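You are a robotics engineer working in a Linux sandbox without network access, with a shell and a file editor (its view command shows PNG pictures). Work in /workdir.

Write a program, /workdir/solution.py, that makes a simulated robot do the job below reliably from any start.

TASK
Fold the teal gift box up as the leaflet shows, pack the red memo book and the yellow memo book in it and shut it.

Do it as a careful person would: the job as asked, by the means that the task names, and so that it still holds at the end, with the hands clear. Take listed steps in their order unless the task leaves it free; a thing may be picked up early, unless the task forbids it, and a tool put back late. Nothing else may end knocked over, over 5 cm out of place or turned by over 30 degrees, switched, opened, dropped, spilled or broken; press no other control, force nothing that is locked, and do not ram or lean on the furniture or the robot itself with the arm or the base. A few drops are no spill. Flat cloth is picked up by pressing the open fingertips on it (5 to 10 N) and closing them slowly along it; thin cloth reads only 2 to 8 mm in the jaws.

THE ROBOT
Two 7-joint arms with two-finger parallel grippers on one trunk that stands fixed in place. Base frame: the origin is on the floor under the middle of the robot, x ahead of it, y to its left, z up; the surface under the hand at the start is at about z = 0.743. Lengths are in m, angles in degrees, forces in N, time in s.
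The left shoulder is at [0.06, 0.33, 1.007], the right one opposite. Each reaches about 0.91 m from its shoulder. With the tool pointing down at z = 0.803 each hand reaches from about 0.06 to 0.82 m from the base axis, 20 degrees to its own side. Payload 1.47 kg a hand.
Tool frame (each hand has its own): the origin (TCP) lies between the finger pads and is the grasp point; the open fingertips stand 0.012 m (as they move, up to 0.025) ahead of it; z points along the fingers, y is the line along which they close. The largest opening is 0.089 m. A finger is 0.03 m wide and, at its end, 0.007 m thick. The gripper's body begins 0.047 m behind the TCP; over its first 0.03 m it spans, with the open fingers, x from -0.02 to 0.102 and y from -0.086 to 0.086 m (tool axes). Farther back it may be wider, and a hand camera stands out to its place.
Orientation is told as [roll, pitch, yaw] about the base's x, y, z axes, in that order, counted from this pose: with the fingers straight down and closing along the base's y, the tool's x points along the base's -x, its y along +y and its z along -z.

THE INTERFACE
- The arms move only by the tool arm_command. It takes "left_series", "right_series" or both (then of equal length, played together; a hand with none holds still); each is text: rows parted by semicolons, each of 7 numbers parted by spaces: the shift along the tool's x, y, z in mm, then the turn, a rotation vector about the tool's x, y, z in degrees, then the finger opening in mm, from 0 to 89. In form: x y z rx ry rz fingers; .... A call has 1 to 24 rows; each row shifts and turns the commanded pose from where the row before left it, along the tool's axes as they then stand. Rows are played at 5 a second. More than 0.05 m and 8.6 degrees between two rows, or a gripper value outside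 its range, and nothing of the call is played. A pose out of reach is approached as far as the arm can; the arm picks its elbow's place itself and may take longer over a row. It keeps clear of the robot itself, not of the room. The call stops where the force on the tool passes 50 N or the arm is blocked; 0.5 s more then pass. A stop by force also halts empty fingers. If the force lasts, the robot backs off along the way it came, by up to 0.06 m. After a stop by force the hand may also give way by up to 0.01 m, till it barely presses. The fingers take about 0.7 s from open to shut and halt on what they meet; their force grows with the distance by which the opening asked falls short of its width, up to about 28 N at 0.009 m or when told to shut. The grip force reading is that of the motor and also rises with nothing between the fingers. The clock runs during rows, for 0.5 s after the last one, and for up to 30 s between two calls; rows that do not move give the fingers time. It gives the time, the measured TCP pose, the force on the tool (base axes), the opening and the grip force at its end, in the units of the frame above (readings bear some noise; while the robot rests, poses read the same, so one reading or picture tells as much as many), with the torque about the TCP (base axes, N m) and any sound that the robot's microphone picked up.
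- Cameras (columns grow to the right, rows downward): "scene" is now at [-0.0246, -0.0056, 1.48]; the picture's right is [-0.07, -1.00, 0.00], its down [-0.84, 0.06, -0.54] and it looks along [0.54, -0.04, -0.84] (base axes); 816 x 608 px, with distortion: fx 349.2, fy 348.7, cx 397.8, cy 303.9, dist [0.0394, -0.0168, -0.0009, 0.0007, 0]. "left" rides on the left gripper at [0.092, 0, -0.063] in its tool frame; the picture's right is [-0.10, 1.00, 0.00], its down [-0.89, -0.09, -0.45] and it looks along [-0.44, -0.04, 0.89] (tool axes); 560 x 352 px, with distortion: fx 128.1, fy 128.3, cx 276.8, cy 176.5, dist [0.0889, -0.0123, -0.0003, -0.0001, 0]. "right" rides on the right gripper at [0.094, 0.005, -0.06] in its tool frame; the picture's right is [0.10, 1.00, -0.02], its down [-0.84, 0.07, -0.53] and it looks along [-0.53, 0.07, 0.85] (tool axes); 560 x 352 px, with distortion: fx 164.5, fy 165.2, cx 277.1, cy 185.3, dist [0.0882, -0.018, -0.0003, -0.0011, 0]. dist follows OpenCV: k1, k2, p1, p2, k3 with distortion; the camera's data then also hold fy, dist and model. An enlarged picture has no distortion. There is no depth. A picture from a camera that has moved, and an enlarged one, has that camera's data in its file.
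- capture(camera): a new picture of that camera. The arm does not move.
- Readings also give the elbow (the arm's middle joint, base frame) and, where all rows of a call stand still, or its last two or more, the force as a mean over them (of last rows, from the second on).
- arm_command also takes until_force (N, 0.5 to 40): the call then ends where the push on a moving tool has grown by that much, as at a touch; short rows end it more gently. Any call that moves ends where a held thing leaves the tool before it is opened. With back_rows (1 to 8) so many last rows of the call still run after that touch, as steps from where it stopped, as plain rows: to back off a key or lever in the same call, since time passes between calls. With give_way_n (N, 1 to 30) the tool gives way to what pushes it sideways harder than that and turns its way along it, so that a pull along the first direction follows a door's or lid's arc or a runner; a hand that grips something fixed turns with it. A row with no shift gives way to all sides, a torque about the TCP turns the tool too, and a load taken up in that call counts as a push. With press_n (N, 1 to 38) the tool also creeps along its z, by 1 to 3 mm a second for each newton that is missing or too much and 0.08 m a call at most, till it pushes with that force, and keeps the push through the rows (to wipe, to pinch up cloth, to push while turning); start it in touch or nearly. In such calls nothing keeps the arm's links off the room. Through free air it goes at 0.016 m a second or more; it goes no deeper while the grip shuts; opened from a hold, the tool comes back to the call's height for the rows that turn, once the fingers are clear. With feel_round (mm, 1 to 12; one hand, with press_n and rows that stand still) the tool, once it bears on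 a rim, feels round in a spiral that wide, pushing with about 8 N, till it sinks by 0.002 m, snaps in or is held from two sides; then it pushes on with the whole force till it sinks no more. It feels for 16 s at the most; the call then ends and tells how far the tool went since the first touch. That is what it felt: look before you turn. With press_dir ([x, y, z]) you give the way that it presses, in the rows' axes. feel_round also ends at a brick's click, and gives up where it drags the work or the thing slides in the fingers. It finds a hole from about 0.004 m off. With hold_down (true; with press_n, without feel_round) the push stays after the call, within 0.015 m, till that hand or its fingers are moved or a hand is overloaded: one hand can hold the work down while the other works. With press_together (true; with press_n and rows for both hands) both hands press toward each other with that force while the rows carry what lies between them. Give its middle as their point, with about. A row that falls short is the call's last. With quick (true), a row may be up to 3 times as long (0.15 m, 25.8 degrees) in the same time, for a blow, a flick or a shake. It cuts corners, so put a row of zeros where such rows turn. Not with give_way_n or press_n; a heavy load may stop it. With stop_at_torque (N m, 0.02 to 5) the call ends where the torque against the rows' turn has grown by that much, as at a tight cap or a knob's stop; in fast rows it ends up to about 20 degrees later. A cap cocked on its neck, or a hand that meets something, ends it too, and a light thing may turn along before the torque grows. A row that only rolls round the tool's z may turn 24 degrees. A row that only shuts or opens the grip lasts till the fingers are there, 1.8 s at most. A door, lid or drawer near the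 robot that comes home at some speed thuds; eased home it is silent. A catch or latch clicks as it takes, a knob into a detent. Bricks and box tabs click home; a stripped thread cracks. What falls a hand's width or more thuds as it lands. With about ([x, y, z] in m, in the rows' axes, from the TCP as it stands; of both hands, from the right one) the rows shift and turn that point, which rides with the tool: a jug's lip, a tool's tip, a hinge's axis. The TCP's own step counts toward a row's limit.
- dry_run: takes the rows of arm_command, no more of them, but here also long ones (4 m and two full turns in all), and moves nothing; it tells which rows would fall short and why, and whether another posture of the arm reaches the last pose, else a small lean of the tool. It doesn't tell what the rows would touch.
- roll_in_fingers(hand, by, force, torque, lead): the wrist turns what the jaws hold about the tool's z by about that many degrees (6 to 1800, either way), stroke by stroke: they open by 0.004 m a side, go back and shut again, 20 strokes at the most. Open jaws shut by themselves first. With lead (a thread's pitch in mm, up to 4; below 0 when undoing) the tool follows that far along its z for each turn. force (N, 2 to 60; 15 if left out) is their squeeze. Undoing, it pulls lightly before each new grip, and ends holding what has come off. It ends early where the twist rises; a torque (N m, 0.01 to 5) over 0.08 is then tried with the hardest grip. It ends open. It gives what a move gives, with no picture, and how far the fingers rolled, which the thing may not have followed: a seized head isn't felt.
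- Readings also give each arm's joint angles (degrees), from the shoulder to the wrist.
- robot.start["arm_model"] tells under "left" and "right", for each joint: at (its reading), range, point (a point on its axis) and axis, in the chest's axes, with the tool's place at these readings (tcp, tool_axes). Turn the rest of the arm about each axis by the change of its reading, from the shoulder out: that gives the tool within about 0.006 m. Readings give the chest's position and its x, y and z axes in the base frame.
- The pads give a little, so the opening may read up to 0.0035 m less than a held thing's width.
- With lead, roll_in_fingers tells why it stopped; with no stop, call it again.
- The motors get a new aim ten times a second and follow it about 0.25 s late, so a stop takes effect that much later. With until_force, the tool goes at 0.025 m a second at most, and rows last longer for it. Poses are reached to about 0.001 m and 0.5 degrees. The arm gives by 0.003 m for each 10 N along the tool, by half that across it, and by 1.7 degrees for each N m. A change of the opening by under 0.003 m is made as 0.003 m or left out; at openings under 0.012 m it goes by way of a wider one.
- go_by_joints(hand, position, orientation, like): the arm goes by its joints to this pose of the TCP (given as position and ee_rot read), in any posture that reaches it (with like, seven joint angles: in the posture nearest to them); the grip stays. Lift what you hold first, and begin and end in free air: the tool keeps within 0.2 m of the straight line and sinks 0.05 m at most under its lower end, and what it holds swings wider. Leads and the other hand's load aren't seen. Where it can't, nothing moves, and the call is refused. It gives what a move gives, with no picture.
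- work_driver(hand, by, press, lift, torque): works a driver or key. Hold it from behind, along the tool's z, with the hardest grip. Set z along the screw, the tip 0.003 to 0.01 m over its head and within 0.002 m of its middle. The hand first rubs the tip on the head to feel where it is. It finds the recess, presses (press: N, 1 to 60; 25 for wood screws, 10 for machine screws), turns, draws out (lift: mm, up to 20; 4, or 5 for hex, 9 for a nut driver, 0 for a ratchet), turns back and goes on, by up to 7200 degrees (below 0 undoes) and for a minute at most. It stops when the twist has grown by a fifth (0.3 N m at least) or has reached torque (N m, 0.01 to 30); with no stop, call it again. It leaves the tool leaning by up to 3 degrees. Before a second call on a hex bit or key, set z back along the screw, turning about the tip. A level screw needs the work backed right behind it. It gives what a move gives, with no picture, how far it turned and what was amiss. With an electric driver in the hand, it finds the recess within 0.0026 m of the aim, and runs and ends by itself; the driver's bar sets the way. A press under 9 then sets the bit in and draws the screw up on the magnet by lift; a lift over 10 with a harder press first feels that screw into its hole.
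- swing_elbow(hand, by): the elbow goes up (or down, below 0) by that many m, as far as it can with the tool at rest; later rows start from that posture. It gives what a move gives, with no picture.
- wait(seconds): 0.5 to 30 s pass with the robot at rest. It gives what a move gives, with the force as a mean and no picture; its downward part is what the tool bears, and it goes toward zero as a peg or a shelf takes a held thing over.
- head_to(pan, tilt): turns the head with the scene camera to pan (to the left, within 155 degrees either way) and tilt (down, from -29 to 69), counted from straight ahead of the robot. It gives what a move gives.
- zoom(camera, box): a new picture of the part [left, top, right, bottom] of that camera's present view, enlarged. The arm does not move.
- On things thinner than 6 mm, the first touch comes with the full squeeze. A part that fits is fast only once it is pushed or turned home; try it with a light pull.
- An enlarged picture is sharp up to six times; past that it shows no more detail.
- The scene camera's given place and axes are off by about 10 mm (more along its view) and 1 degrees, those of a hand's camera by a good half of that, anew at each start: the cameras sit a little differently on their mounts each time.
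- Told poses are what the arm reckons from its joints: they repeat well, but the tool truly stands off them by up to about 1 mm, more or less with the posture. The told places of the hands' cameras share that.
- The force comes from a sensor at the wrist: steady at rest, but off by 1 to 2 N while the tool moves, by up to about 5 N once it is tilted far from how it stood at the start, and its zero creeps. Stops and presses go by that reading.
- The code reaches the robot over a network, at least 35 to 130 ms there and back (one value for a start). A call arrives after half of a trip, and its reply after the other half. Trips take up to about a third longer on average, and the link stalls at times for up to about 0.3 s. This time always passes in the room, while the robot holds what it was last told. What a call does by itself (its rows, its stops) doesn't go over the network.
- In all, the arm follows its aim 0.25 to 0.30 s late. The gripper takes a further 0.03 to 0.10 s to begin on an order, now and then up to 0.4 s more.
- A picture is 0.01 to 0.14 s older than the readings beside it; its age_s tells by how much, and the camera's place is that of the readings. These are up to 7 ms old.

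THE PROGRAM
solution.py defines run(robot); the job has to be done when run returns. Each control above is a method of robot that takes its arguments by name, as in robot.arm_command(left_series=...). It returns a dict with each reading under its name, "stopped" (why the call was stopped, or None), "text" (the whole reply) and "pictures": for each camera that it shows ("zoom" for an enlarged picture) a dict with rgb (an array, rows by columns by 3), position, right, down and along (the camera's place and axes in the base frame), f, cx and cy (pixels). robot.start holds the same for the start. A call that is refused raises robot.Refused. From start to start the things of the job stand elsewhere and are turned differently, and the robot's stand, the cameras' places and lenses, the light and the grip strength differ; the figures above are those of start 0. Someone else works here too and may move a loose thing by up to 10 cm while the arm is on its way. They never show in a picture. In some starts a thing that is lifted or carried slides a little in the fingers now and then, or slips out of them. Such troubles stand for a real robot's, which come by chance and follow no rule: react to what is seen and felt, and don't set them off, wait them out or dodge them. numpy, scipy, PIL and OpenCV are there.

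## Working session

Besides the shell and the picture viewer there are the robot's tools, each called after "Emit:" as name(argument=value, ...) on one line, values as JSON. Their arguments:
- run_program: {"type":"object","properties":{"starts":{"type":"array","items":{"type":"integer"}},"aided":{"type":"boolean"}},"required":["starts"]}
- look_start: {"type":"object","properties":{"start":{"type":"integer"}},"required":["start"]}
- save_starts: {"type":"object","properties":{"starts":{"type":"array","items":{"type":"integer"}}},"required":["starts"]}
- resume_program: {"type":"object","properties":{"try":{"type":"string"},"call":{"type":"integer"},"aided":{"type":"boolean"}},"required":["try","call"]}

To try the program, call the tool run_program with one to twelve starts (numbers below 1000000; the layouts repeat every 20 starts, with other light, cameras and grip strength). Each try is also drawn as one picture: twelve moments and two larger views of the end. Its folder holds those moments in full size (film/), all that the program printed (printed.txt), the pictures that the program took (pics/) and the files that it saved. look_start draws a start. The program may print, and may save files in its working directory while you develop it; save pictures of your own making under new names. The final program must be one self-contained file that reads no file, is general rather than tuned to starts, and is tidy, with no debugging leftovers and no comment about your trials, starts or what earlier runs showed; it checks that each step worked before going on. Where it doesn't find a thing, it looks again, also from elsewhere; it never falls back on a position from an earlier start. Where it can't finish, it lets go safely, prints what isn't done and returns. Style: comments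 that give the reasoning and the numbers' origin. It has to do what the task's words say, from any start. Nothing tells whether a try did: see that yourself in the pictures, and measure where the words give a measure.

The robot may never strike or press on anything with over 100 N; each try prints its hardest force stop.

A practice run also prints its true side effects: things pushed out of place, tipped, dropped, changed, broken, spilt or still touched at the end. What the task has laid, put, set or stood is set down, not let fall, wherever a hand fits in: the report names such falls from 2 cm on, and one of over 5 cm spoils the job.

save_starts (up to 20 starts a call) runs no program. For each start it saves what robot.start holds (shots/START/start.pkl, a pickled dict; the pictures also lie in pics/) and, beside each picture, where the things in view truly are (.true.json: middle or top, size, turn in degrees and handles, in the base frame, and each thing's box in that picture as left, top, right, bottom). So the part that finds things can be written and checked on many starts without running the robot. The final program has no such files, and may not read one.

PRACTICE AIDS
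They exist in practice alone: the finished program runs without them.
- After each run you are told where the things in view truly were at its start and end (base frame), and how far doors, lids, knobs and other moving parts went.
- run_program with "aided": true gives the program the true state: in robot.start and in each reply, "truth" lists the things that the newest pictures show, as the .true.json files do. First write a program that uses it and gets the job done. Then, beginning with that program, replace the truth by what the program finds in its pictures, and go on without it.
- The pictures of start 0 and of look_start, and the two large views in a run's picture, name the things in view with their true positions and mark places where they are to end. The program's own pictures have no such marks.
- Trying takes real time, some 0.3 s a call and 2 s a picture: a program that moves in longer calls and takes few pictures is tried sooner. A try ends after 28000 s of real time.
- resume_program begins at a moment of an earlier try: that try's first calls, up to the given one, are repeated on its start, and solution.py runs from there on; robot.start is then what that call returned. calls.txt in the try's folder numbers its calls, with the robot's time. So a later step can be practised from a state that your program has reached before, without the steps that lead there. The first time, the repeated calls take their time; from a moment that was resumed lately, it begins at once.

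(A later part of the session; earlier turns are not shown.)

```bash
cd /workdir && sed -n 1,330p src/e_job.py
```

```text
# ---------------------------------------------------------------- the job

INWARD = -90      # camera heading: toward the other hand
LOW = 52          # the lean at which a hand pushes from the side
DWELL = 8         # seconds
TRIALS = 3
BOOKS = ('red', 'yellow')


class Job:
    def __init__(self, robot):
        self.rig = Rig(robot)
        self.hands = self.rig.hands
        self.eyes = Eyes(self.rig)
        self.holding = None       # (kind, side) of the present hold
        self.place = None
        self.packed, self.pile = [], CARD
        self.trial = 0

    @property
    def box(self):
        return self.eyes.box()

    def angle(self, name):
        return self.eyes.state[name]

    # ---- resting and holding

    def home(self, hand):
        return hand.at(self.box, (-10, 260, 140), 0, 45)

    def go_home(self, hand, *way):
        hand.go(*way, self.home(hand))
        if self.rig.reading[hand.name + '_elbow'][2] < 1.28:
            self.rig.call('swing_elbow', hand=hand.name, by=0.3)
            hand.aim = hand.pose()

    def back_out(self):
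        holder = self.holding[1] if self.holding else LEFT
        for side in (-holder, holder):
            hand = self.hands[side]
            if self.holding and side == holder:
                self.let_go()
            elif apart(hand.pose(), self.home(hand)[0])[0] > 30:
                hand.aim = hand.pose()
                if hand.width() > 0.6:
                    hand.grip(*[min(hand.width() + 16, 89)] * 3)
                hand.go((hand.aim @ shift(z=-110), hand.opening), step=10)
                self.go_home(hand)

    def let_go(self):
        if not self.holding:
            return
        (kind, side), self.holding = self.holding, None
        hand = self.hands[side]
        if kind in ('wall', 'lid'):
            hand.grip(14, 20, 20)
            hand.go((hand.aim @ shift(z=-110), 20))
        else:
            hand.lift(25)
            away = self.home(hand)[0][:3, 3] - hand.aim[:3, 3]
            outward = self.box[:3, 1] * (self.box[:3, 1] @ away)
            hand.go(hand.moved(outward + 40 * Z))
        self.go_home(hand)

    def hold(self, kind, side):
        if self.holding == (kind, side):
            return
        if self.holding:
            self.let_go()
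            self.eyes.look()
        hand, box = self.hands[side], self.box
        if kind in ('wall', 'lid'):
            grip = self.wall_grip(hand, box, self.angle('front')) if kind == 'wall' else self.lid_grip(hand)
            hand.go((grip @ shift(z=-120), 36), (grip, 36))
            self.holding = kind, side
            self.pinch(hand)
        else:
            if kind == 'rim':
                way = [hand.at(box, (-60, v, z), 0, LOW) for v, z in ((160, 100), (45, 80), (45, 68))]
                force = 20
            else:
                u, v, lean, opening, force = {'floor': (5, 66, 55, 0, 36), 'flap': (0, 175, 40, 80, 36),
                                              'flat lid': (200, 55, 45, 0, 34)}[kind]
                way = [hand.at(box, (u, out, z), INWARD, lean, opening=opening, edge=-1)
                       for out, z in ((230, 110), (v, 50), (v, 8))]
            hand.go(*way)
            self.holding = kind, side
            hand.touch_down(15)
            hand.press_down(force)
        self.eyes.look()
        if apart(box, self.box)[0] > 15:
            raise Trouble('the box has moved')

    def pinch(self, hand):
        hand.grip(*sweep(hand.opening, 13, 8), 0, 0, 0)
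        if not 0.6 < hand.width() < 5:
            raise Trouble('the fingers missed the card')

    def wall_grip(self, hand, box, angle):
        wall = box @ turn((angle - 90) * Y, (-HALF_U, 0, 0))
        return hand.at(wall, (-HALF_U, 35, 33), INWARD, 35)[0]

    def lid_frame(self):
        """Upright on the lid's crease."""
        return panel_frames(self.eyes.state)['lid'] @ shift(RIM_U) @ turn(90 * Y)

    def lid_grip(self, hand):
        return hand.at(self.lid_frame(), (0, 60, 66), INWARD, 48)[0]

    # ---- getting ready

    def aside(self, hand, opening=0):
        return hand.at(shift(z=self.box[2, 3]), (380, 500, 260), -120, opening=opening)

    def survey(self):
        hands = self.hands.values()
        self.rig.move({hand: [self.aside(hand)] for hand in hands})
        wide, table = self.eyes.find_blank(), self.eyes.table_view()
        views = [self.eyes.box_view()]
        for camera in (-150, -75, 0):
            self.rig.move({hand: [hand.at(shift(*self.box[:3, 3]), (10, 170, 170), camera)] for hand in hands})
            views += [self.eyes.view(hand.name) for hand in hands]
        self.eyes.calibrate(views, 20)
        self.rig.move({hand: [hand.at(self.box, (10, 165, 20))] for hand in hands})
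        if not all([hand.touch_down(40) for hand in hands]):
            raise Trouble('the table was not felt')
        self.eyes.state['z'] = np.mean([hand.tip()[2] for hand in hands]) - CARD
        self.rig.move({hand: [hand.moved(60 * Z)] for hand in hands})
        for hand in hands:
            self.go_home(hand)
        self.eyes.calibrate(views + [self.eyes.box_view()], 0.01)
        self.eyes.table_edge = find_table_edge(self.eyes.state, wide)
        for colour in BOOKS:
            if not self.eyes.see_book(colour, table):
                self.find_book(colour)
        self.place = self.work_place()

    def work_place(self):
        edge = self.eyes.table_edge
        depth = np.clip(420 - edge[0, 3], 135, 175)
        needed = [(-110, -140, 0), (-55, -255, 0), (0, -255, 0), (55, -255, 0), (130, -135, 0),
                  (200, -135, 0), (266, -80, 0)]
        for left in sweep(120, 350, 10):
            place = edge @ shift(depth, left)
            if self.eyes.room(apply(place, needed)) > 0:
                return place
        raise Trouble('there is no room to fold the box')

    def in_place(self, distance=30, angle=8):
        return np.all(np.less(apart(self.box, self.place), (distance, angle)))

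    def lay_out(self):
        if not self.in_place(10, 3):
            self.drag()
        self.check(self.in_place(12, 4), 'the blank did not follow the fingers')

    def put_back(self):
        if self.place is None or self.in_place():
            return
        if max(self.angle('left outer'), self.angle('right outer')) < 10:
            self.drag()
        elif self.angle('lid') < 15:
            self.slide(LEFT)

    def slide(self, side):
        self.hold('wall', side)
        hand = self.hands[side]
        hand.go((self.wall_grip(hand, self.place, 88) @ shift(z=2), 0), step=8)
        self.eyes.expect(self.place, front=88)
        self.eyes.look()

    def drag(self):
        self.let_go()
        start, place, ways = self.box, self.place, {}
        self.rig.move({hand: [hand.at(start, (10, 165, z)) for z in (60, CARD + 4)] for hand in self.hands.values()})
        shifted, turned = pose(start[:3, :3], place[:3, 3]), pose(place[:3, :3], start[:3, 3])
        middle = shifted if place[1, 3] > start[1, 3] else turned
        for hand in self.hands.values():
            grip = inv(start) @ shift(z=-9) @ hand.aim
            ways[hand] = []
            for a, b in ((start, start), (start, middle), (middle, place)):
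                distance, angle = apart(a, b)
                for t in np.linspace(0, 1, int(max(distance / 6, angle / 2)) + 2)[1:]:
                    ways[hand].append((level(*(a + t * (b - a))[:3, 3], heading_of(a) + t * heading_of(inv(a) @ b)) @ grip, 0))
        self.rig.move(ways)
        self.rig.move({hand: [hand.moved(60 * Z)] for hand in self.hands.values()})
        self.eyes.expect(place)
        for hand in self.hands.values():
            self.go_home(hand)
        self.eyes.look()

    # ---- walls

    def pry(self, hand, at, length, bite):
        """at(r, z, lean): the finger's edge r from the crease."""
        hand.go(at(length + 7, 50, 2), at(length + 7, 6, 2))
        if not hand.touch_down(10):
            raise Trouble('there is no table beside the card')
        floor = hand.tip(1)[2] - self.box[2, 3] - 0.9

        def under(angle):
            cos, sin = cos_sin(angle)
            radius = length - np.interp(angle, [0, 15, 30, 50, 80], [bite, bite - 0.5, 3.7, 4.7, 12])
            return at(radius * cos + sin, floor + radius * sin,
                      np.interp(angle, [2, 16, 60, 90], [2, -15, -15, 0]))

        beside = at(length + 5, floor, 2)
        hand.go(beside, under(0), at(length - bite, 9, 2), at(length + 5, 9, 2), beside, under(0), step=2.5)
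        hand.go(*map(under, sweep(0, 24, 2)), step=4)
        return under

    def raise_front(self):
        self.hold('floor', RIGHT)
        hand, box = self.hands[LEFT], self.box

        def at(radius, z, lean):
            return hand.at(box, (-HALF_U - radius, -25, z), 0, lean, 0, edge=1)

        hand.go(hand.at(box, (-130, 80, 110)))
        under = self.pry(hand, at, WALL, 6)
        hand.go(*map(under, sweep(24, 72)), step=6)
        self.go_home(hand, at(WALL + 10, 40, 2), at(WALL + 10, 80, 2))
        self.check_crease('front', 33, 20)

    def crease_back(self):
        self.hold('floor', RIGHT)
        hand, other, box = self.hands[LEFT], self.hands[RIGHT], self.box

        def astride(u, z, opening):
            return hand.at(box, (u, 30, z), INWARD, opening=opening)

        def swung(angle, slack=0):
            cos, sin = cos_sin(angle)
            radius = 2 * HALF_U - slack * np.interp(angle, [0, 8, 30, 90], [0, 3, 2, 0])
            tool = hand.at(box, (HALF_U - radius * cos, 30, radius * sin + 20), INWARD)[0]
            return tool, 0

        hand.go(astride(-80, 90, 70), astride(-80, 20, 70))
        hand.go(*[astride(-47 - opening / 2, 20, opening) for opening in sweep(70, 13)])
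        self.pinch(hand)
        self.let_go()
        spare = (inv(self.eyes.table_edge) @ box)[0, 3] - 65
        box = self.place = box @ shift(-np.clip(box[0, 3] - 430, 0, spare))
        hand.go(swung(0), step=8)
        self.eyes.expect(box, front=90)
        self.hold('flat lid', RIGHT)
        hand.go(*[swung(angle, 1) for angle in sweep(0, 147, 4)])
        self.rig.wait(DWELL)
        hand.go(*map(swung, sweep(147, 88)))
        self.let_go()
        hand.go(*map(swung, sweep(88, 0, 4)))
        self.eyes.expect(back=70)
        self.hold('flap', RIGHT)
        self.go_home(hand, astride(-HALF_U, 20, 20), astride(-HALF_U, 20, 20), astride(-75, 25, 50),
                     astride(-75, 80, 50), hand.at(box, (-75, 200, 120), INWARD, 20))
        self.eyes.expect(front=42)
        self.check_crease('back', 70, 55)

    def crease_front(self):
        self.hold('flap', RIGHT)
        hand, box = self.hands[LEFT], self.box

        def pushing(angle):
            cos, sin = cos_sin(angle)
            off = HALF_FINGER * abs(sin) + 3 * abs(cos)
            return hand.at(box, (-HALF_U - 42 * cos - off * sin, 40, 42 * sin - off * cos), 0, LOW, 100)

        before = [hand.at(box, point, 0, LOW) for point in ((-125, 160, 100), (-125, 55, 80), (-125, 55, 30))]
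        hand.go(*before, pushing(45))
        hand.go(*map(pushing, sweep(45, 148)), step=6)
        self.rig.wait(DWELL)
        self.go_home(hand, *map(pushing, sweep(140, 65, 10)), before[0])
        self.check_crease('front', 84, 72)

    def fold_ear(self, side, end):
        self.hold('flap', -side)
        hand, box = self.hands[side], self.box

        def pushing(angle):
            cos, sin = cos_sin(angle)
            swing = np.interp(angle, [60, 150], [0, 20 if end > 0 else 0])
            u = end * (55 - 33 * sin + 16 * np.clip(3 * cos, -1, 1))
            return hand.at(box, (u, EAR_V + 33 * cos + 3, 13), swing, LOW, 90 + swing)

        def outside(u, z):
            return hand.at(box, (u, 150, z), 0, LOW)

        hand.go(hand.at(box, (end * 85, 190, 60), 0, LOW), outside(end * 85, 40), pushing(-15))
        hand.go(*map(pushing, sweep(-15, 145, 8)), step=7)
        self.rig.wait(4)
        self.go_home(hand, *map(pushing, sweep(140, 60, 20)), outside(0, 25))
        self.check_crease(f'{SIDE[side]} {"back" if end > 0 else "front"} ear', 80, 62)

    # ---- side walls

    def raise_side(self, side):
        self.hold(*(('flap', LEFT) if side == RIGHT else ('wall', RIGHT)))
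        hand, box = self.hands[side], self.box

        def at(radius, z, lean):
            return hand.at(box, (np.interp(z, [25, 60], [0, -15]), INNER_V + radius, z), INWARD, -lean, edge=1)

        def pushing(angle):
            cos, sin = cos_sin(angle)
            radius = np.interp(angle, [11, 20, 45, 85], [110.5, 107, 98, 85])
            return at(HALF_V - INNER_V + radius * cos + sin, radius * sin,
                      -np.interp(angle, [11, 16, 45, 90], [15, 45, 45, 15]))

        self.pry(hand, at, FLAP_V - INNER_V, 5)
        hand.go(*map(pushing, [*sweep(11, 20, 2), *sweep(20, 100)]), step=10)
        self.rig.wait(4)
        self.go_home(hand, hand.at(box, (-15, 175, 80), INWARD, 15, edge=1))
        self.check_crease(SIDE[side] + ' outer', 50, 30)

    def roll_side(self, side):
        room = self.eyes.room([self.place[:3, 3]]) - 150
        self.place = self.place @ shift(y=-np.clip(self.place[1, 3] - 120, 0, max(room, 0)))
        self.slide(-side)
        hand, box, name = self.hands[side], self.box, SIDE[side]
        if self.angle('back') < 84:
            def behind(u, v):
                return hand.at(box, (u, v, 115), 0, LOW)
            hand.go(behind(150, 190), behind(150, 100))
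            hand.go(behind(63, 100), step=8)
            self.rig.wait(3)
            hand.go(behind(100, 100), behind(100, 190), behind(30, 210))
            self.eyes.expect(back=81)

        def inner(v, z, lean):
```

```bash
cd /workdir && sed -n 330,600p src/e_job.py; cat src/z_dev.py; cat res.py build.sh lg.py tv.py
```

```text
        def inner(v, z, lean):
            return hand.at(box, (0, v, z), INWARD, lean, edge=1)

        def outer(v, z, lean=0):
            return hand.at(box, (0, v, z), INWARD, lean, edge=-1)

        def raising(angle):
            cos, sin = cos_sin(angle)
            radius = np.interp(angle, [25, 45, 90], [100, 85, 72])
            return inner(HALF_V + radius * cos + sin, radius * sin, np.interp(angle, [45, 90], [45, 15]))

        def rolling(angle):
            cos, sin = cos_sin(angle)
            up, over = 4.8 * np.array(cos_sin(np.interp(angle, [0, 30, 105], [0, 16, 90])))
            radius = 10 if angle < 48 else 8
            return inner(HALF_V - over - radius * sin + cos, 58.2 + up + radius * cos + sin,
                         np.interp(angle, [0, 48, 80], [15, 0, -14]))

        self.rig.clicks = 0
        if self.angle(name + ' outer') < 80:
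            hand.go(inner(200, 110, 45), raising(25), *map(raising, sweep(45, 90, 8)))
            hand.go(*map(rolling, sweep(0, 105, 8)), step=3)
            hand.go(inner(67, 54, -14), inner(67, 48, -14), step=1)
            self.rig.wait(10)
            hand.go(inner(67, 57, -14), inner(50, 55, -8), outer(66, 57), outer(55, 52), outer(50, 45),
                    outer(50, 30), step=4)
        else:
            hand.go(hand.at(box, (-20, 200, 130), INWARD, 20), inner(65, 110, -5), outer(50, 70))
        for force in (15, 19, 23):
            hand.go(outer(52, 18), outer(62, 9), step=4)
            hand.go(outer(70, 9, -4), outer(105, 13, -6), step=2, until_force=force)
            self.rig.wait(2)
            hand.go(outer(55, 15), outer(55, 70), inner(65, 70, -5), inner(65, 60, -5), step=12)
            hand.go(inner(65, 48, -5), step=2)
            hand.go(inner(65, 70, -5))
            if self.rig.clicks:
                break
            hand.go(outer(50, 70))
        self.go_home(hand, inner(65, 110, -5), hand.at(box, (-20, 200, 130), INWARD, 20))
        parts = [f'{name} {part}' for part in ('outer', 'ridge', 'inner', 'front ear', 'back ear')]
        self.eyes.expect(**dict.fromkeys(parts, 90), back=87)
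        self.check(self.rig.clicks, 'the tabs did not click into their slots')
        self.eyes.creases = [crease for crease in self.eyes.creases if crease not in parts]
        self.eyes.look()

    # ---- packing

    def find_book(self, colour):
        hand = self.hands[RIGHT]
        hand.go(self.aside(hand))
        book = self.eyes.see_book(colour, self.eyes.table_view())
        for place in ((400, 300), (550, 300), (550, 100), (400, 100)):
            if not book:
                hand.go(hand.at(shift(z=self.box[2, 3]), (*place, 260), -150, opening=89))
                book = self.eyes.see_book(colour, self.eyes.view(hand.name))
        self.check(book, f'the {colour} book was not found')
        return book

    def finger_room(self, book):
        others = [other for colour, other in self.eyes.books.items() if colour != book['colour']]
        gaps = [50]
        for other in others:
            rim = Cover.RIM * (other['length'] + SPIRAL, other['width'] + 4, 0)
            along, across, _ = np.abs(apply(inv(cover_frame(book)) @ cover_frame(other), rim)).T
            gaps += list(across[along < 30] - book['width'] / 2)
        return min(gaps)

    def over_book(self, cover, height, opening):
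        width = self.book['width']
        return self.hands[RIGHT].at(cover, (-8, 0, height - 10), -180, 12, 180, width)[0], width + opening

    def pick_book(self, colour):
        hand = self.hands[RIGHT]
        book = self.eyes.books[colour]
        for _ in range(4):
            self.book = book = {**book, 'heading': (book['heading'] + 170) % 180 - 170}
            views = []
            for height in (130, 45):
                hand.go(self.over_book(cover_frame(book), height, 16))
                views.append(self.eyes.view(hand.name))
            spread = {'x': 6, 'y': 6, 'z': 5, 'heading': 5, 'length': 4, 'width': 3}
            book = fit(book, views, spread, (10, 7, 5, 3), Cover)
            if min(Cover(book, view, 4).match for view in views) > 0.55:
                break
            hand.go(hand.moved(130 * Z))
            book = self.find_book(colour)
        else:
            raise Trouble(f'the {colour} book cannot be made out from close by')
        self.book, cover = book, cover_frame(book)
        book['spiral'] = spiral_end(book, views[0])
        opening = np.clip(2 * (self.finger_room(book) - 13), 7, 16)
        hand.go(self.over_book(cover, 18, opening))
        hand.go(self.over_book(cover, 0, opening), step=3, until_force=4)
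        self.check(hand.tip()[2] < book['z'] - 5, 'a finger came down on something')
        hand.grip(*[book['width'] - 8] * 4)
        return inv(hand.pose()) @ cover

    def carry(self, *way, **options):
        hand = self.hands[RIGHT]
        touched = hand.go(*way, **options)
        self.check(hand.width() > self.book['width'] - 5, 'the book is not in the fingers')
        return touched

    def is_inside(self, book):
        return np.all(np.abs(apply(inv(self.box), cover_frame(book)[:3, 3])) < (25, 55, 45))

    def pack(self):
        self.let_go()
        hand = self.hands[RIGHT]
        books = [self.find_book(colour) for colour in BOOKS if colour not in self.packed]
        colour = max(books, key=lambda book: min(self.finger_room(book), 20))['colour']
        if not self.is_inside(self.eyes.books[colour]):
            self.lay_in(self.pick_book(colour))
        self.pile += 0.29 * self.eyes.books.pop(colour)['width']
        self.packed.append(colour)
        self.go_home(hand, hand.at(self.box, (-40, 230, 130), -150, 12, 180))
        self.eyes.look()

    def lay_in(self, held):
        hand, book = self.hands[RIGHT], self.book
        self.carry(hand.moved(30 * Z), step=8)
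        self.carry(self.over_book(self.box @ shift(-30, -230), 105, -8))
        self.eyes.look()
        top = self.pile + 0.29 * book['width']
        bed = shift(2.5 - book['spiral'] * SPIRAL / 2)
        self.carry(self.over_book(self.box @ shift(-20), 105, -8), self.over_book(self.box @ bed, 86, -8))
        view, cover = self.eyes.view(hand.name), hand.pose() @ held
        book.update(x=cover[0, 3], y=cover[1, 3], z=cover[2, 3], heading=heading_of(cover))
        book.update(fit(book, [view], {'x': 5, 'y': 2, 'z': 3, 'heading': 1, 'pitch': 5}, (10, 7, 5, 3), Cover))
        self.eyes.state = fit(self.eyes.state, [view], {'x': 3, 'y': 3, 'heading': 2}, (10, 6, 3, 2))
        miss = ((self.box @ bed)[:3, 3] - cover_frame(book)[:3, 3]) * (1, 1, 0)
        self.carry(hand.moved(miss))
        start = hand.aim
        for along in (0, -3, 3, -6, 6):
            hand.go((shift(*along * self.box[:3, 0]) @ start, hand.opening))
            hand.go(hand.moved((top - 6 - book['z']) * Z), step=3, until_force=3)
            if start[2, 3] - hand.pose()[2, 3] > book['z'] - top - 12:
                break
        hand.grip(*[book['width'] + 12] * 3)
        hand.go((start, hand.opening), self.over_book(self.box @ shift(-20), 115, 12))
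        book.update(x=book['x'] + miss[0], y=book['y'] + miss[1], z=top, pitch=0)
        view = self.eyes.view(hand.name)
        book.update(fit(book, [view], {'x': 5, 'y': 5, 'z': 3, 'heading': 5, 'pitch': 3}, (10, 7, 5, 3), Cover))

    # ---- the lid

    def fold_tuck(self):
        self.hold('lid', LEFT)
        hand, top = self.hands[RIGHT], self.lid_frame() @ shift(z=LID)

        def at(u, v, z):
            return hand.at(top, (u, v, z), 0, LOW)

        def pushing(angle):
            cos, sin = cos_sin(angle)
            off = HALF_FINGER * abs(cos) + 4 * abs(sin)
            return at(off * cos - 40 * sin, 30, 40 * cos + off * sin)

        hand.go(at(-40, 160, 50), at(40, 160, 50), at(40, 30, 40))
        hand.go(*map(pushing, sweep(0, 110, 7)), step=8)
        self.rig.wait(DWELL)
        self.go_home(hand, *map(pushing, sweep(110, 55, 15)), at(-40, 160, 50))
        self.check_crease('tuck', 66, 50)

    def fold_wing(self, side):
        self.hold(*(('lid', LEFT) if side == RIGHT else ('rim', RIGHT)))
        hand, box = self.hands[side], self.box

        def pushing(angle):
            cos, sin = cos_sin(angle)
            swing = np.interp(angle, [60, 150], [0, 20])
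            u = np.interp(angle, [60, 110, 150], [47, 62, 68]) - 35 * sin + 16 * np.clip(3 * cos, -1, 1)
            return hand.at(box, (u, WING_V + 35 * cos + 3, 112), swing, LOW, 90 + swing)

        hand.go(*[hand.at(box, point, 0, LOW) for point in ((30, 160, 130), (100, 160, 130), (100, 110, 112))])
        last = hand.at(box, (50 + 4 * self.trial, 42, 112), 20, LOW, 110)
        hand.go(*map(pushing, sweep(0, 140, 8)), last, step=7)
        self.rig.wait(DWELL)
        self.go_home(hand, *map(pushing, sweep(130, 70, 20)), hand.at(box, (20, 160, 115), 0, LOW))
        self.check_crease(SIDE[side] + ' wing', 95, 88)

    def shut(self):
        self.hold('rim', RIGHT)
        hand, other, box = self.hands[LEFT], self.hands[RIGHT], self.box
        hinge = np.array([57, WALL])

        def along(angle):
            cos, sin = cos_sin(angle)
            return np.array([-sin, cos])

        def on_lid(angle):
            u, z = hinge + 80 * along(angle) + along(angle - 90)
            return hand.at(box, (u, np.interp(angle, [0, 44], [20, -10]), z + 3.6), 0, LOW, edge=-1)

        def on_tuck(angle, tuck):
            u, z = hinge + LID * along(angle) + 38 * along(angle + tuck) + along(angle + tuck - 90)
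            return other.at(box, (u, 25, z + 3.6), 0, LOW, edge=1)

        hand.go(hand.at(box, (100, 160, 140), 0, LOW), on_lid(-20))
        hand.go(*map(on_lid, sweep(-10, 44, 4)), step=8)
        self.holding = None
        other.lift(8)
        other.go(other.at(box, (-120, 45, 70), 0, LOW), other.at(box, (-120, 30, 150), 0, LOW), on_tuck(44, 45))
        other.go(*[on_tuck(44, tuck) for tuck in sweep(45, 95, 6)], step=8)
        angles = sweep(44, 61, 2)
        self.rig.move({hand: map(on_lid, angles),
                       other: map(on_tuck, angles, np.interp(angles, [44, 56], [95, 106]))})
        hand.go(*map(on_lid, sweep(61, 69, 2)))
        other.go(other.at(box, (-110, 130, 100), 0, LOW), self.home(other))
        hand.go(*map(on_lid, sweep(69, 94, 2)))
        self.rig.wait(10)
        self.go_home(hand, on_lid(60))
        self.eyes.expect(tuck=88)
        self.check_crease('lid', 90, 85)

    # ---- the whole

    @staticmethod
    def check(fine, otherwise):
        if not fine:
            raise Trouble(otherwise)

    def check_crease(self, name, usual, least):
        self.eyes.expect(**{name: usual})
        self.eyes.look()
        self.check(self.angle(name) > least, f'the {name} crease stands at {self.angle(name):.0f} degrees')

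    def steps(self):
        return [(self.survey,), (self.lay_out,), (self.raise_front,), (self.crease_back,), (self.crease_front,),
                *[(self.fold_ear, side, end) for side in SIDE for end in (-1, 1)],
                (self.raise_side, RIGHT), (self.raise_side, LEFT), (self.roll_side, LEFT), (self.roll_side, RIGHT),
                (self.pack,), (self.pack,),
                (self.fold_tuck,), (self.fold_wing, RIGHT), (self.fold_wing, LEFT), (self.shut,)]

    def attempt(self, step, *arguments):
        for self.trial in range(TRIALS):
            try:
                if self.trial:
                    self.back_out()
                    if self.place is not None:
                        self.eyes.look()
                self.put_back()
                return step(*arguments)
            except Trouble:
                if self.trial == TRIALS - 1:
                    raise


def run(robot):
    job = Job(robot)
    try:
        job.do()
    except Trouble as trouble:
        print('Not done:', trouble)


# ================================================================ practice overlay
import pickle, sys, traceback
np.set_printoptions(precision=1, suppress=True, linewidth=200)
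TN = {'front': 'front wall', 'back': 'back wall', 'lid': 'lid', 'tuck': 'tuck flap'}
AB = {'front': 'F', 'back': 'B', 'lid': 'LID', 'tuck': 'TK'}
for _n in ('left', 'right'):
    for _a, _b, _c in (('front ear', 'front ear', 'FE'), ('back ear', 'back ear', 'BE'), ('outer', 'outer wall', 'O'), ('ridge', 'wall top', 'T'), ('inner', 'inner wall', 'I'), ('wing', 'lid wing', 'W')):
        TN[f'{_n} {_a}'] = f'{_n} {_b}'; AB[f'{_n} {_a}'] = _n[0].upper() + _c
class D:
    truth = {}; fresh = set(); calls = []; views = []; lines = []; n = 0; marks = []
def log(*a): D.lines.append('[%d] ' % D.n + ' '.join(map(str, a)))
_call = Rig.call
def call(self, control, **k):
    D.n += 1; c0 = self.clicks; r = _call(self, control, **k)
    D.fresh = {t['name'] for t in r.get('truth') or []}; D.truth.update({t['name']: t for t in r.get('truth') or []})
    where = ['%s:%d' % (f.name, f.lineno) for f in traceback.extract_stack()[-8:-1] if f.name in vars(Job)][-2:]
    D.calls.append(dict(n=D.n, control=control, args=k, where=where, true=true_state(), **{a: b for a, b in r.items() if a not in ('pictures', 'truth')}))
    if r.get('stopped') and 'as much as' not in r['stopped'] and 'held thing' not in r['stopped']: log('STOP', where, r['stopped'][:90])
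    if control != 'zoom':
        for l in r['text'].split('\n'):
            if l.startswith('heard') or 'out of reach' in l: log(where, l[:220])
    return r
Rig.call = call
def true_state():
    s = {k: D.truth['teal gift box ' + v]['now'] for k, v in TN.items() if 'teal gift box ' + v in D.fresh}
    if 'teal gift box' in D.fresh:
        b = D.truth['teal gift box']; s.update(x=b['centre'][0] * 1000, y=b['centre'][1] * 1000, heading=(b['yaw'] + 270) % 360 - 180)
    return s
def show(s): return ' '.join('%s=%.0f' % (AB[k], s[k]) for k in AB if abs(s.get(k, 0)) > 1.4) + (' | %.0f %.0f %.1f' % (s['x'], s['y'], s['heading']) if 'x' in s else '')
_view = Eyes.view
def view(self, camera, *a, **k):
    v = _view(self, camera, *a, **k)
    D.views.append(dict(n=D.n, camera=camera, where=D.calls[-1]['where'], state=dict(self.state), true=true_state(), truth={k: D.truth[k] for k in D.truth if 'book' in k or k == 'teal gift box'}, hidden=cv2.imencode('.png', v.hidden.astype('u1'))[1], hands={s: (h.pose(), h.width()) for s, h in self.rig.hands.items()}, told=v.told, f=v.focal, centre=v.centre))
    return v
Eyes.view = view
_look = Eyes.look
def look(self):
    n = len(D.views); _look(self); t = true_state(); s = self.state; D.views[-1]['after'] = dict(s)
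    bad = ' '.join('%s %.0f/%.0f' % (AB.get(k, k), s[k], t[k]) for k in t if abs(s[k] - t[k]) > (2.6 if k in 'xy' else 5) and (k in self.creases or k not in AB))
    if bad or len(D.views) > n + 1: log('  look', len(D.views) - n, bad)
Eyes.look = look
def trouble(self, *a):
    Exception.__init__(self, *a); c = D.calls[-1]; log('TROUBLE', c['where'], a[0][:110], show(true_state()))
Trouble.__init__ = trouble
def saved(job):
    e = job.eyes
    return pickle.dumps(dict(job={k: v for k, v in vars(job).items() if k not in ('rig', 'hands', 'eyes')}, eyes={k: v for k, v in vars(e).items() if k not in ('rig', 'whole')},
        whole={k: (v.told, v.focal, v.centre, v.teal.shape) for k, v in e.whole.items()}, hands={s: (h.aim, h.opening) for s, h in job.hands.items()}, reading={k: v for k, v in job.rig.reading.items() if k not in ('pictures', 'truth')}, n=D.n))
def restored(robot, blob):
    d = pickle.loads(blob); job = Job.__new__(Job); rig = job.rig = Rig.__new__(Rig); rig.robot, rig.reading, rig.clicks = robot, d['reading'], 0
    job.hands = rig.hands = {s: Hand(rig, s) for s in SIDE}
    for s, h in job.hands.items(): h.aim, h.opening = d['hands'][s]
    e = job.eyes = Eyes.__new__(Eyes); e.rig = rig; vars(e).update(d['eyes']); vars(job).update(d['job']); D.n = d['n']
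    e.whole = {k: View(k, dict(rgb=np.zeros((*sh, 3)), right=T[:3, 0], down=T[:3, 1], along=T[:3, 2], position=T[:3, 3] / 1000, f=f, cx=c[0], cy=c[1])) for k, (T, f, c, sh) in d['whole'].items()}
    return job
BLOB = None; FIRST = 0; LAST = 99; EXTRA = None
def run(robot):
    job = restored(robot, BLOB) if BLOB else Job(robot)
    try:
        for i, (f, *a) in enumerate(job.steps()):
            if isinstance(f, str): f, *a = a
            if not FIRST <= i <= LAST: continue
            D.marks.append((i, D.n, saved(job))); job.attempt(f, *a)
            log(i, f.__name__, *a, '|', show({k: v for k, v in job.eyes.state.items() if k in job.eyes.creases or k not in AB}), 't=%.0f' % job.rig.reading['clock'])
            if i == 0: log('  true', show(true_state()), 'z %.1f' % job.eyes.state['z'], D.truth.get('teal gift box', {}).get('foot_top_z'), 'place', job.place[:2, 3], heading_of(job.place).round())
        if EXTRA: EXTRA(job)
    except Trouble as e: job.eyes.box_view()
    except Exception: log(traceback.format_exc())
    open('log.txt', 'w').write('\n'.join(D.lines) + '\n'); pickle.dump(dict(calls=D.calls, views=D.views, marks=D.marks), open('log.pkl', 'wb'))
    print(D.lines[-1][:100])
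# res.py RUN STEP [LAST] [extra.py]: build a dev solution that resumes at that step; prints try and call
import sys,glob,pickle,subprocess
d=glob.glob('/workdir/runs/'+sys.argv[1]+'*')[0]; i,n,b=[m for m in pickle.load(open(d+'/log.pkl','rb'))['marks'] if m[0]==int(sys.argv[2])][0]
open('/tmp/res.py','w').write('BLOB = %r\nFIRST = %d\nLAST = %s\n'%(b,i,sys.argv[3] if len(sys.argv)>3 else 99))
subprocess.run(['/workdir/build.sh','dev','/tmp/res.py']+sys.argv[4:]); print(d.split('/')[-1],n,open(d+'/calls.txt').read().split('\n')[n-1:n+1])
#!/bin/bash
cd /workdir; cat src/a_geom.py src/b_box.py src/c_arms.py src/d_eyes.py src/d_look.py src/e_job.py > solution.py
if [ "$1" = dev ]; then shift; cat src/z_dev.py "$@" >> solution.py; fi; python3 -m py_compile solution.py
import sys,glob,pickle,numpy as np
# lg.py run first last [keys]
np.set_printoptions(precision=0,suppress=True,linewidth=200)
d=glob.glob('/workdir/runs/'+sys.argv[1]+'*')[0]; L=pickle.load(open(d+'/log.pkl','rb'))
AB={'front':'F','back':'B','lid':'LID','tuck':'TK'}
for n in ('left','right'):
    for a,c in (('front ear','FE'),('back ear','BE'),('outer','O'),('ridge','T'),('inner','I'),('wing','W')): AB[f'{n} {a}']=n[0].upper()+c
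keys=sys.argv[4].split(',') if len(sys.argv)>4 else list(AB.values())
f=lambda v:','.join('%.0f'%x for x in v)
for c in L['calls']:
    if int(sys.argv[2])<=c['n']<=int(sys.argv[3]) and c['control']!='zoom':
        t=c['true']; print(c['n'],c['where'][-1],' '.join('%s=%.0f'%(AB[k],t[k]) for k in AB if k in t and AB[k] in keys and abs(t[k])>1.4),'|',f([t.get(k,0) for k in ('x','y','heading')]),'L',f(c['left_wrist_force']),'R',f(c['right_wrist_force']),'w %.1f %.1f'%(c['left_gripper_width']*1e3,c['right_gripper_width']*1e3) if 'w' in keys else '',f(c['left_joint angles'])+' / '+f(c['right_joint angles']) if 'q' in keys else '',(c['stopped'] or '')[11:60])
import pickle,json,glob,time,sys
exec(''.join(open('/workdir/src/'+f).read() for f in ('a_geom.py','b_box.py','c_arms.py','d_eyes.py')))
np.set_printoptions(precision=1,suppress=True,linewidth=200)
def blank(**k):
    s={n:0. for n in PANELS if n!='floor'}; s.update({key:0. for c in ('scene','left','right') for key in mount(c)}); s.update(k); return s
def shot(s):
    c=dict(pickle.load(open(f'/workdir/shots/{s}/start.pkl','rb'))['pictures']['scene'])
    K=np.array([[c['f'],0,c['cx']],[0,c['fy'],c['cy']],[0,0,1]]); N=K.copy(); N[1,1]=c['f']
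    c['rgb']=cv2.undistort(c['rgb'],K,np.array(c['dist']),None,N)
    return View('scene',c),{t['name']:t for f in glob.glob(f'/workdir/shots/{s}/pics/*.true.json') for t in json.load(open(f))['things']}
def draw(state,view,reach=2,k=1):
    im=cv2.resize(np.ascontiguousarray((view.rgb*(1-.4*view.hidden[...,None]*[1,1,0]))[...,::-1]).astype('u1'),None,fx=k,fy=k); o=Outline(state,view,reach)
    for p,s,f in zip(o.pixels,o.shown,o.found):
        if s: cv2.circle(im,tuple(np.rint(((p+.5)*k-.5)*8).astype(int).tolist()),12,(0,255,255) if f else (0,0,255),-1,cv2.LINE_AA,3)
    return im
def sheet(ims,cols,w,name='m'):
    h=max(int(w*i.shape[0]/i.shape[1]) for i in ims); M=np.zeros((-(-len(ims)//cols)*h,cols*w,3),'u1')
    for i,im in enumerate(ims):
        im=cv2.resize(im,(w,int(w*im.shape[0]/im.shape[1])),interpolation=cv2.INTER_AREA); M[i//cols*h:i//cols*h+im.shape[0],i%cols*w:i%cols*w+w]=im
    cv2.imwrite(f'/workdir/pics/{name}.png',M)
exec(open('/workdir/src/d_look.py').read())
AB={'front':'F','back':'B','lid':'LID','tuck':'TK'}
for n in ('left','right'):
    for a,c in (('front ear','FE'),('back ear','BE'),('outer','O'),('ridge','T'),('inner','I'),('wing','W')): AB[f'{n} {a}']=n[0].upper()+c
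def load(run):
    d=glob.glob('/workdir/runs/'+run+'*')[0]; V=pickle.load(open(d+'/log.pkl','rb'))['views']
    fs=sorted(glob.glob(d+'/pics/*zoom.png'),key=lambda f:int(f.split('/')[-1].split('_')[0]))[-len(V):]
    for v,f in zip(V,fs): v['file']=f
    return V
def mk(m):
    T=m['told']; v=View(m['camera'],dict(rgb=cv2.imread(m['file'])[:,:,::-1],right=T[:3,0],down=T[:3,1],along=T[:3,2],position=T[:3,3]/1000,f=m['f'],cx=m['centre'][0],cy=m['centre'][1]))
    v.hidden=cv2.imdecode(m['hidden'],0).astype('f4'); return v
```

```bash
cd /workdir && ls runs | tail -8; for r in runs/067*; do echo == $r; cat $r/log.txt; done; ls runs/067_start4*/pics
```

```text
062_start12
063_start12
064_start12
065_start12
066_start12
067_start1
067_start19
067_start4
== runs/067_start1
[19] ['survey:802', 'go_home:706'] left hand out of reach, approached as far as the arm can: row 1
[21] 0 survey |  | 308 205 6.8 t=30
[21]   true  | 309 206 7.0 z 747.0 [0.747, 0.749] place [379.5 288.8] 3.0
[26] ['drag:861', 'go_home:706'] left hand out of reach, approached as far as the arm can: row 1
[28] 1 lay_out |  | 377 285 3.7 t=46
[41] ['raise_front:894', 'go_home:706'] left hand out of reach, approached as far as the arm can: row 1
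[42] 2 raise_front | F=32 | 384 291 2.6 t=84
[65]   look 1 LT 120/-0
[68] ['crease_back:926', 'go_home:706'] left hand out of reach, approached as far as the arm can: row 1
[69] 3 crease_back | F=51 B=68 RW=2 | 385 292 2.8 t=162
[74] ['crease_front:944', 'go_home:706'] left hand out of reach, approached as far as the arm can: row 1
[75] 4 crease_front | F=85 B=68 RW=2 | 387 292 2.2 t=186
[81] ['fold_ear:963', 'go_home:706'] left hand out of reach, approached as far as the arm can: row 1
[82] 5 fold_ear 1 -1 | F=81 B=68 LFE=84 RW=2 | 387 292 2.2 t=206
[88] ['fold_ear:963', 'go_home:706'] left hand out of reach, approached as far as the arm can: row 1
[89] 6 fold_ear 1 1 | F=79 B=75 LFE=83 LBE=80 RW=2 | 387 292 2.4 t=226
[104] 7 fold_ear -1 -1 | F=81 B=75 LFE=84 LBE=81 RFE=83 RW=2 | 386 292 2.3 t=263
[110] 8 fold_ear -1 1 | F=80 B=75 LID=-1 LFE=84 LBE=81 RFE=79 RBE=78 RW=2 | 386 292 2.3 t=283
[119] ['raise_side:984', 'go_home:706'] right hand out of reach, approached as far as the arm can: row 1
[120] 9 raise_side -1 | F=79 B=75 LID=-2 LFE=84 LBE=81 RFE=83 RBE=78 RO=48 RW=1 | 387 293 2.3 t=315
[125] ['let_go:735', 'go_home:706'] left hand out of reach, approached as far as the arm can: row 1
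[138] ['raise_side:984', 'go_home:706'] left hand out of reach, approached as far as the arm can: row 1
[139] 10 raise_side 1 | F=79 B=75 LID=-2 LFE=83 LBE=80 LO=51 RFE=83 RBE=78 RO=48 RW=2 | 386 292 2.5 t=366
[155] ['attempt:1243', 'roll_side:1034'] heard: click, click
[158] 11 roll_side 1 | F=87 B=88 RFE=83 RBE=78 RO=48 | 388 189 3.0 t=431
[177] ['attempt:1243', 'roll_side:1034'] heard: click, click
[180] 12 roll_side -1 | F=88 B=89 | 390 165 1.5 t=498
[216] ['pack:1116', 'go_home:706'] right hand out of reach, approached as far as the arm can: row 1
[217] 13 pack | F=89 B=90 LID=-2 | 391 164 1.4 t=579
[248] ['pack:1116', 'go_home:706'] right hand out of reach, approached as far as the arm can: row 1
[249] 14 pack | F=89 B=90 LID=-2 | 391 165 1.3 t=642
[257] 15 fold_tuck | F=89 B=90 LID=-2 TK=60 | 390 167 -0.3 t=670
[263] 16 fold_wing -1 | F=89 B=90 LID=-3 TK=57 RW=99 | 391 166 -0.1 t=692
[277]   look 1 B 103/91 LID -2/17 TK 63/55
[277] TROUBLE ['fold_wing:1180', 'check_crease:1225'] the left wing crease stands at 9 degrees F=91 B=91 LID=17 TK=55 LFE=90 LT=95 RFE=90 RBE=90 RO=90 RT=91 RI=89 RW=99 | 383 175 7.0
[283]   look 1 LW 1/8
[287]   look 1 B 102/91 LID -1/17 TK 63/55
[293]   look 1 B 104/91 LID -1/19 TK 60/53
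[293] TROUBLE ['fold_wing:1180', 'check_crease:1225'] the left wing crease stands at -0 degrees F=91 B=91 LID=19 TK=53 LFE=90 LT=95 RFE=90 RBE=90 RO=90 RT=91 RI=89 RW=99 | 378 183 14.0
[299]   look 1 LW -0/9
[302]   look 1 B 103/91 LID -1/18 TK 60/53 LW -0/9
[304]   look 1 B 103/91 LID 0/18 TK 62/53
[308]   look 1 LW 1/9
[312]   look 1 B 102/91 LID 1/18 TK 61/53
[318]   look 1 B 104/91 LID 2/21 TK 45/36
[318] TROUBLE ['fold_wing:1180', 'check_crease:1225'] the left wing crease stands at 0 degrees F=91 B=91 LID=21 TK=36 LFE=90 LT=95 RFE=90 RBE=90 RO=90 RT=91 RI=89 RW=99 | 387 177 5.0
== runs/067_start19
[19] ['survey:802', 'go_home:706'] left hand out of reach, approached as far as the arm can: row 1
[21] ['survey:802', 'go_home:706'] right hand out of reach, approached as far as the arm can: row 1
[22] 0 survey |  | 563 190 19.0 t=30
[22]   true  | 562 190 19.0 z 744.8 [0.745, 0.747] place [563.  307.6] -1.0
[24] ['put_back:833', 'drag:857'] right hand out of reach, approached as far as the arm can: row 17 (row 17: the arm is stretched; short by 0.007 m and 0.0 degrees)
[24] TROUBLE ['put_back:833', 'drag:857'] the arm stopped: out of reach  | 565 270 18.0
[25] ['attempt:1239', 'back_out:719'] right hand out of reach, approached as far as the arm can: row 7 (row 7: the arm is stretched; short by 0.01 m and 0.0 degrees)
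[25] TROUBLE ['attempt:1239', 'back_out:719'] the arm stopped: out of reach  | 565 271 18.0
[26] ['attempt:1239', 'back_out:719'] right hand out of reach, approached as far as the arm can: row 3 (row 3: the arm is stretched; short by 0.011 m and 0.0 degrees)
[26] TROUBLE ['attempt:1239', 'back_out:719'] the arm stopped: out of reach  | 565 271 18.0
== runs/067_start4
[11] TROUBLE ['attempt:1243', 'survey:790'] the flat box was not found  | 353 274 19.0
[15] ['back_out:720', 'go_home:704'] left hand out of reach, approached as far as the arm can: row 5 (row 5: the arm would meet the robot's body; short by 0.015 m and 6.0 degrees)
[15] TROUBLE ['back_out:720', 'go_home:704'] the arm stopped: out of reach  | 353 274 19.0
[16] ['attempt:1239', 'back_out:719'] left hand out of reach, approached as far as the arm can: row 2 (row 2: the arm would meet the robot's body; short by 0.01 m and 0.0 degrees)
[16] TROUBLE ['attempt:1239', 'back_out:719'] the arm stopped: out of reach  | 353 274 19.0
000_left.json
000_left.png
000_right.json
000_right.png
000_scene.json
000_scene.png
002_zoom.json
002_zoom.png
005_scene.json
005_scene.png
006_zoom.json
006_zoom.png
008_scene.json
008_scene.png
009_zoom.json
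009_zoom.png
011_scene.json
011_scene.png
012_zoom.json
012_zoom.png
020_zoom.json
020_zoom.png
```

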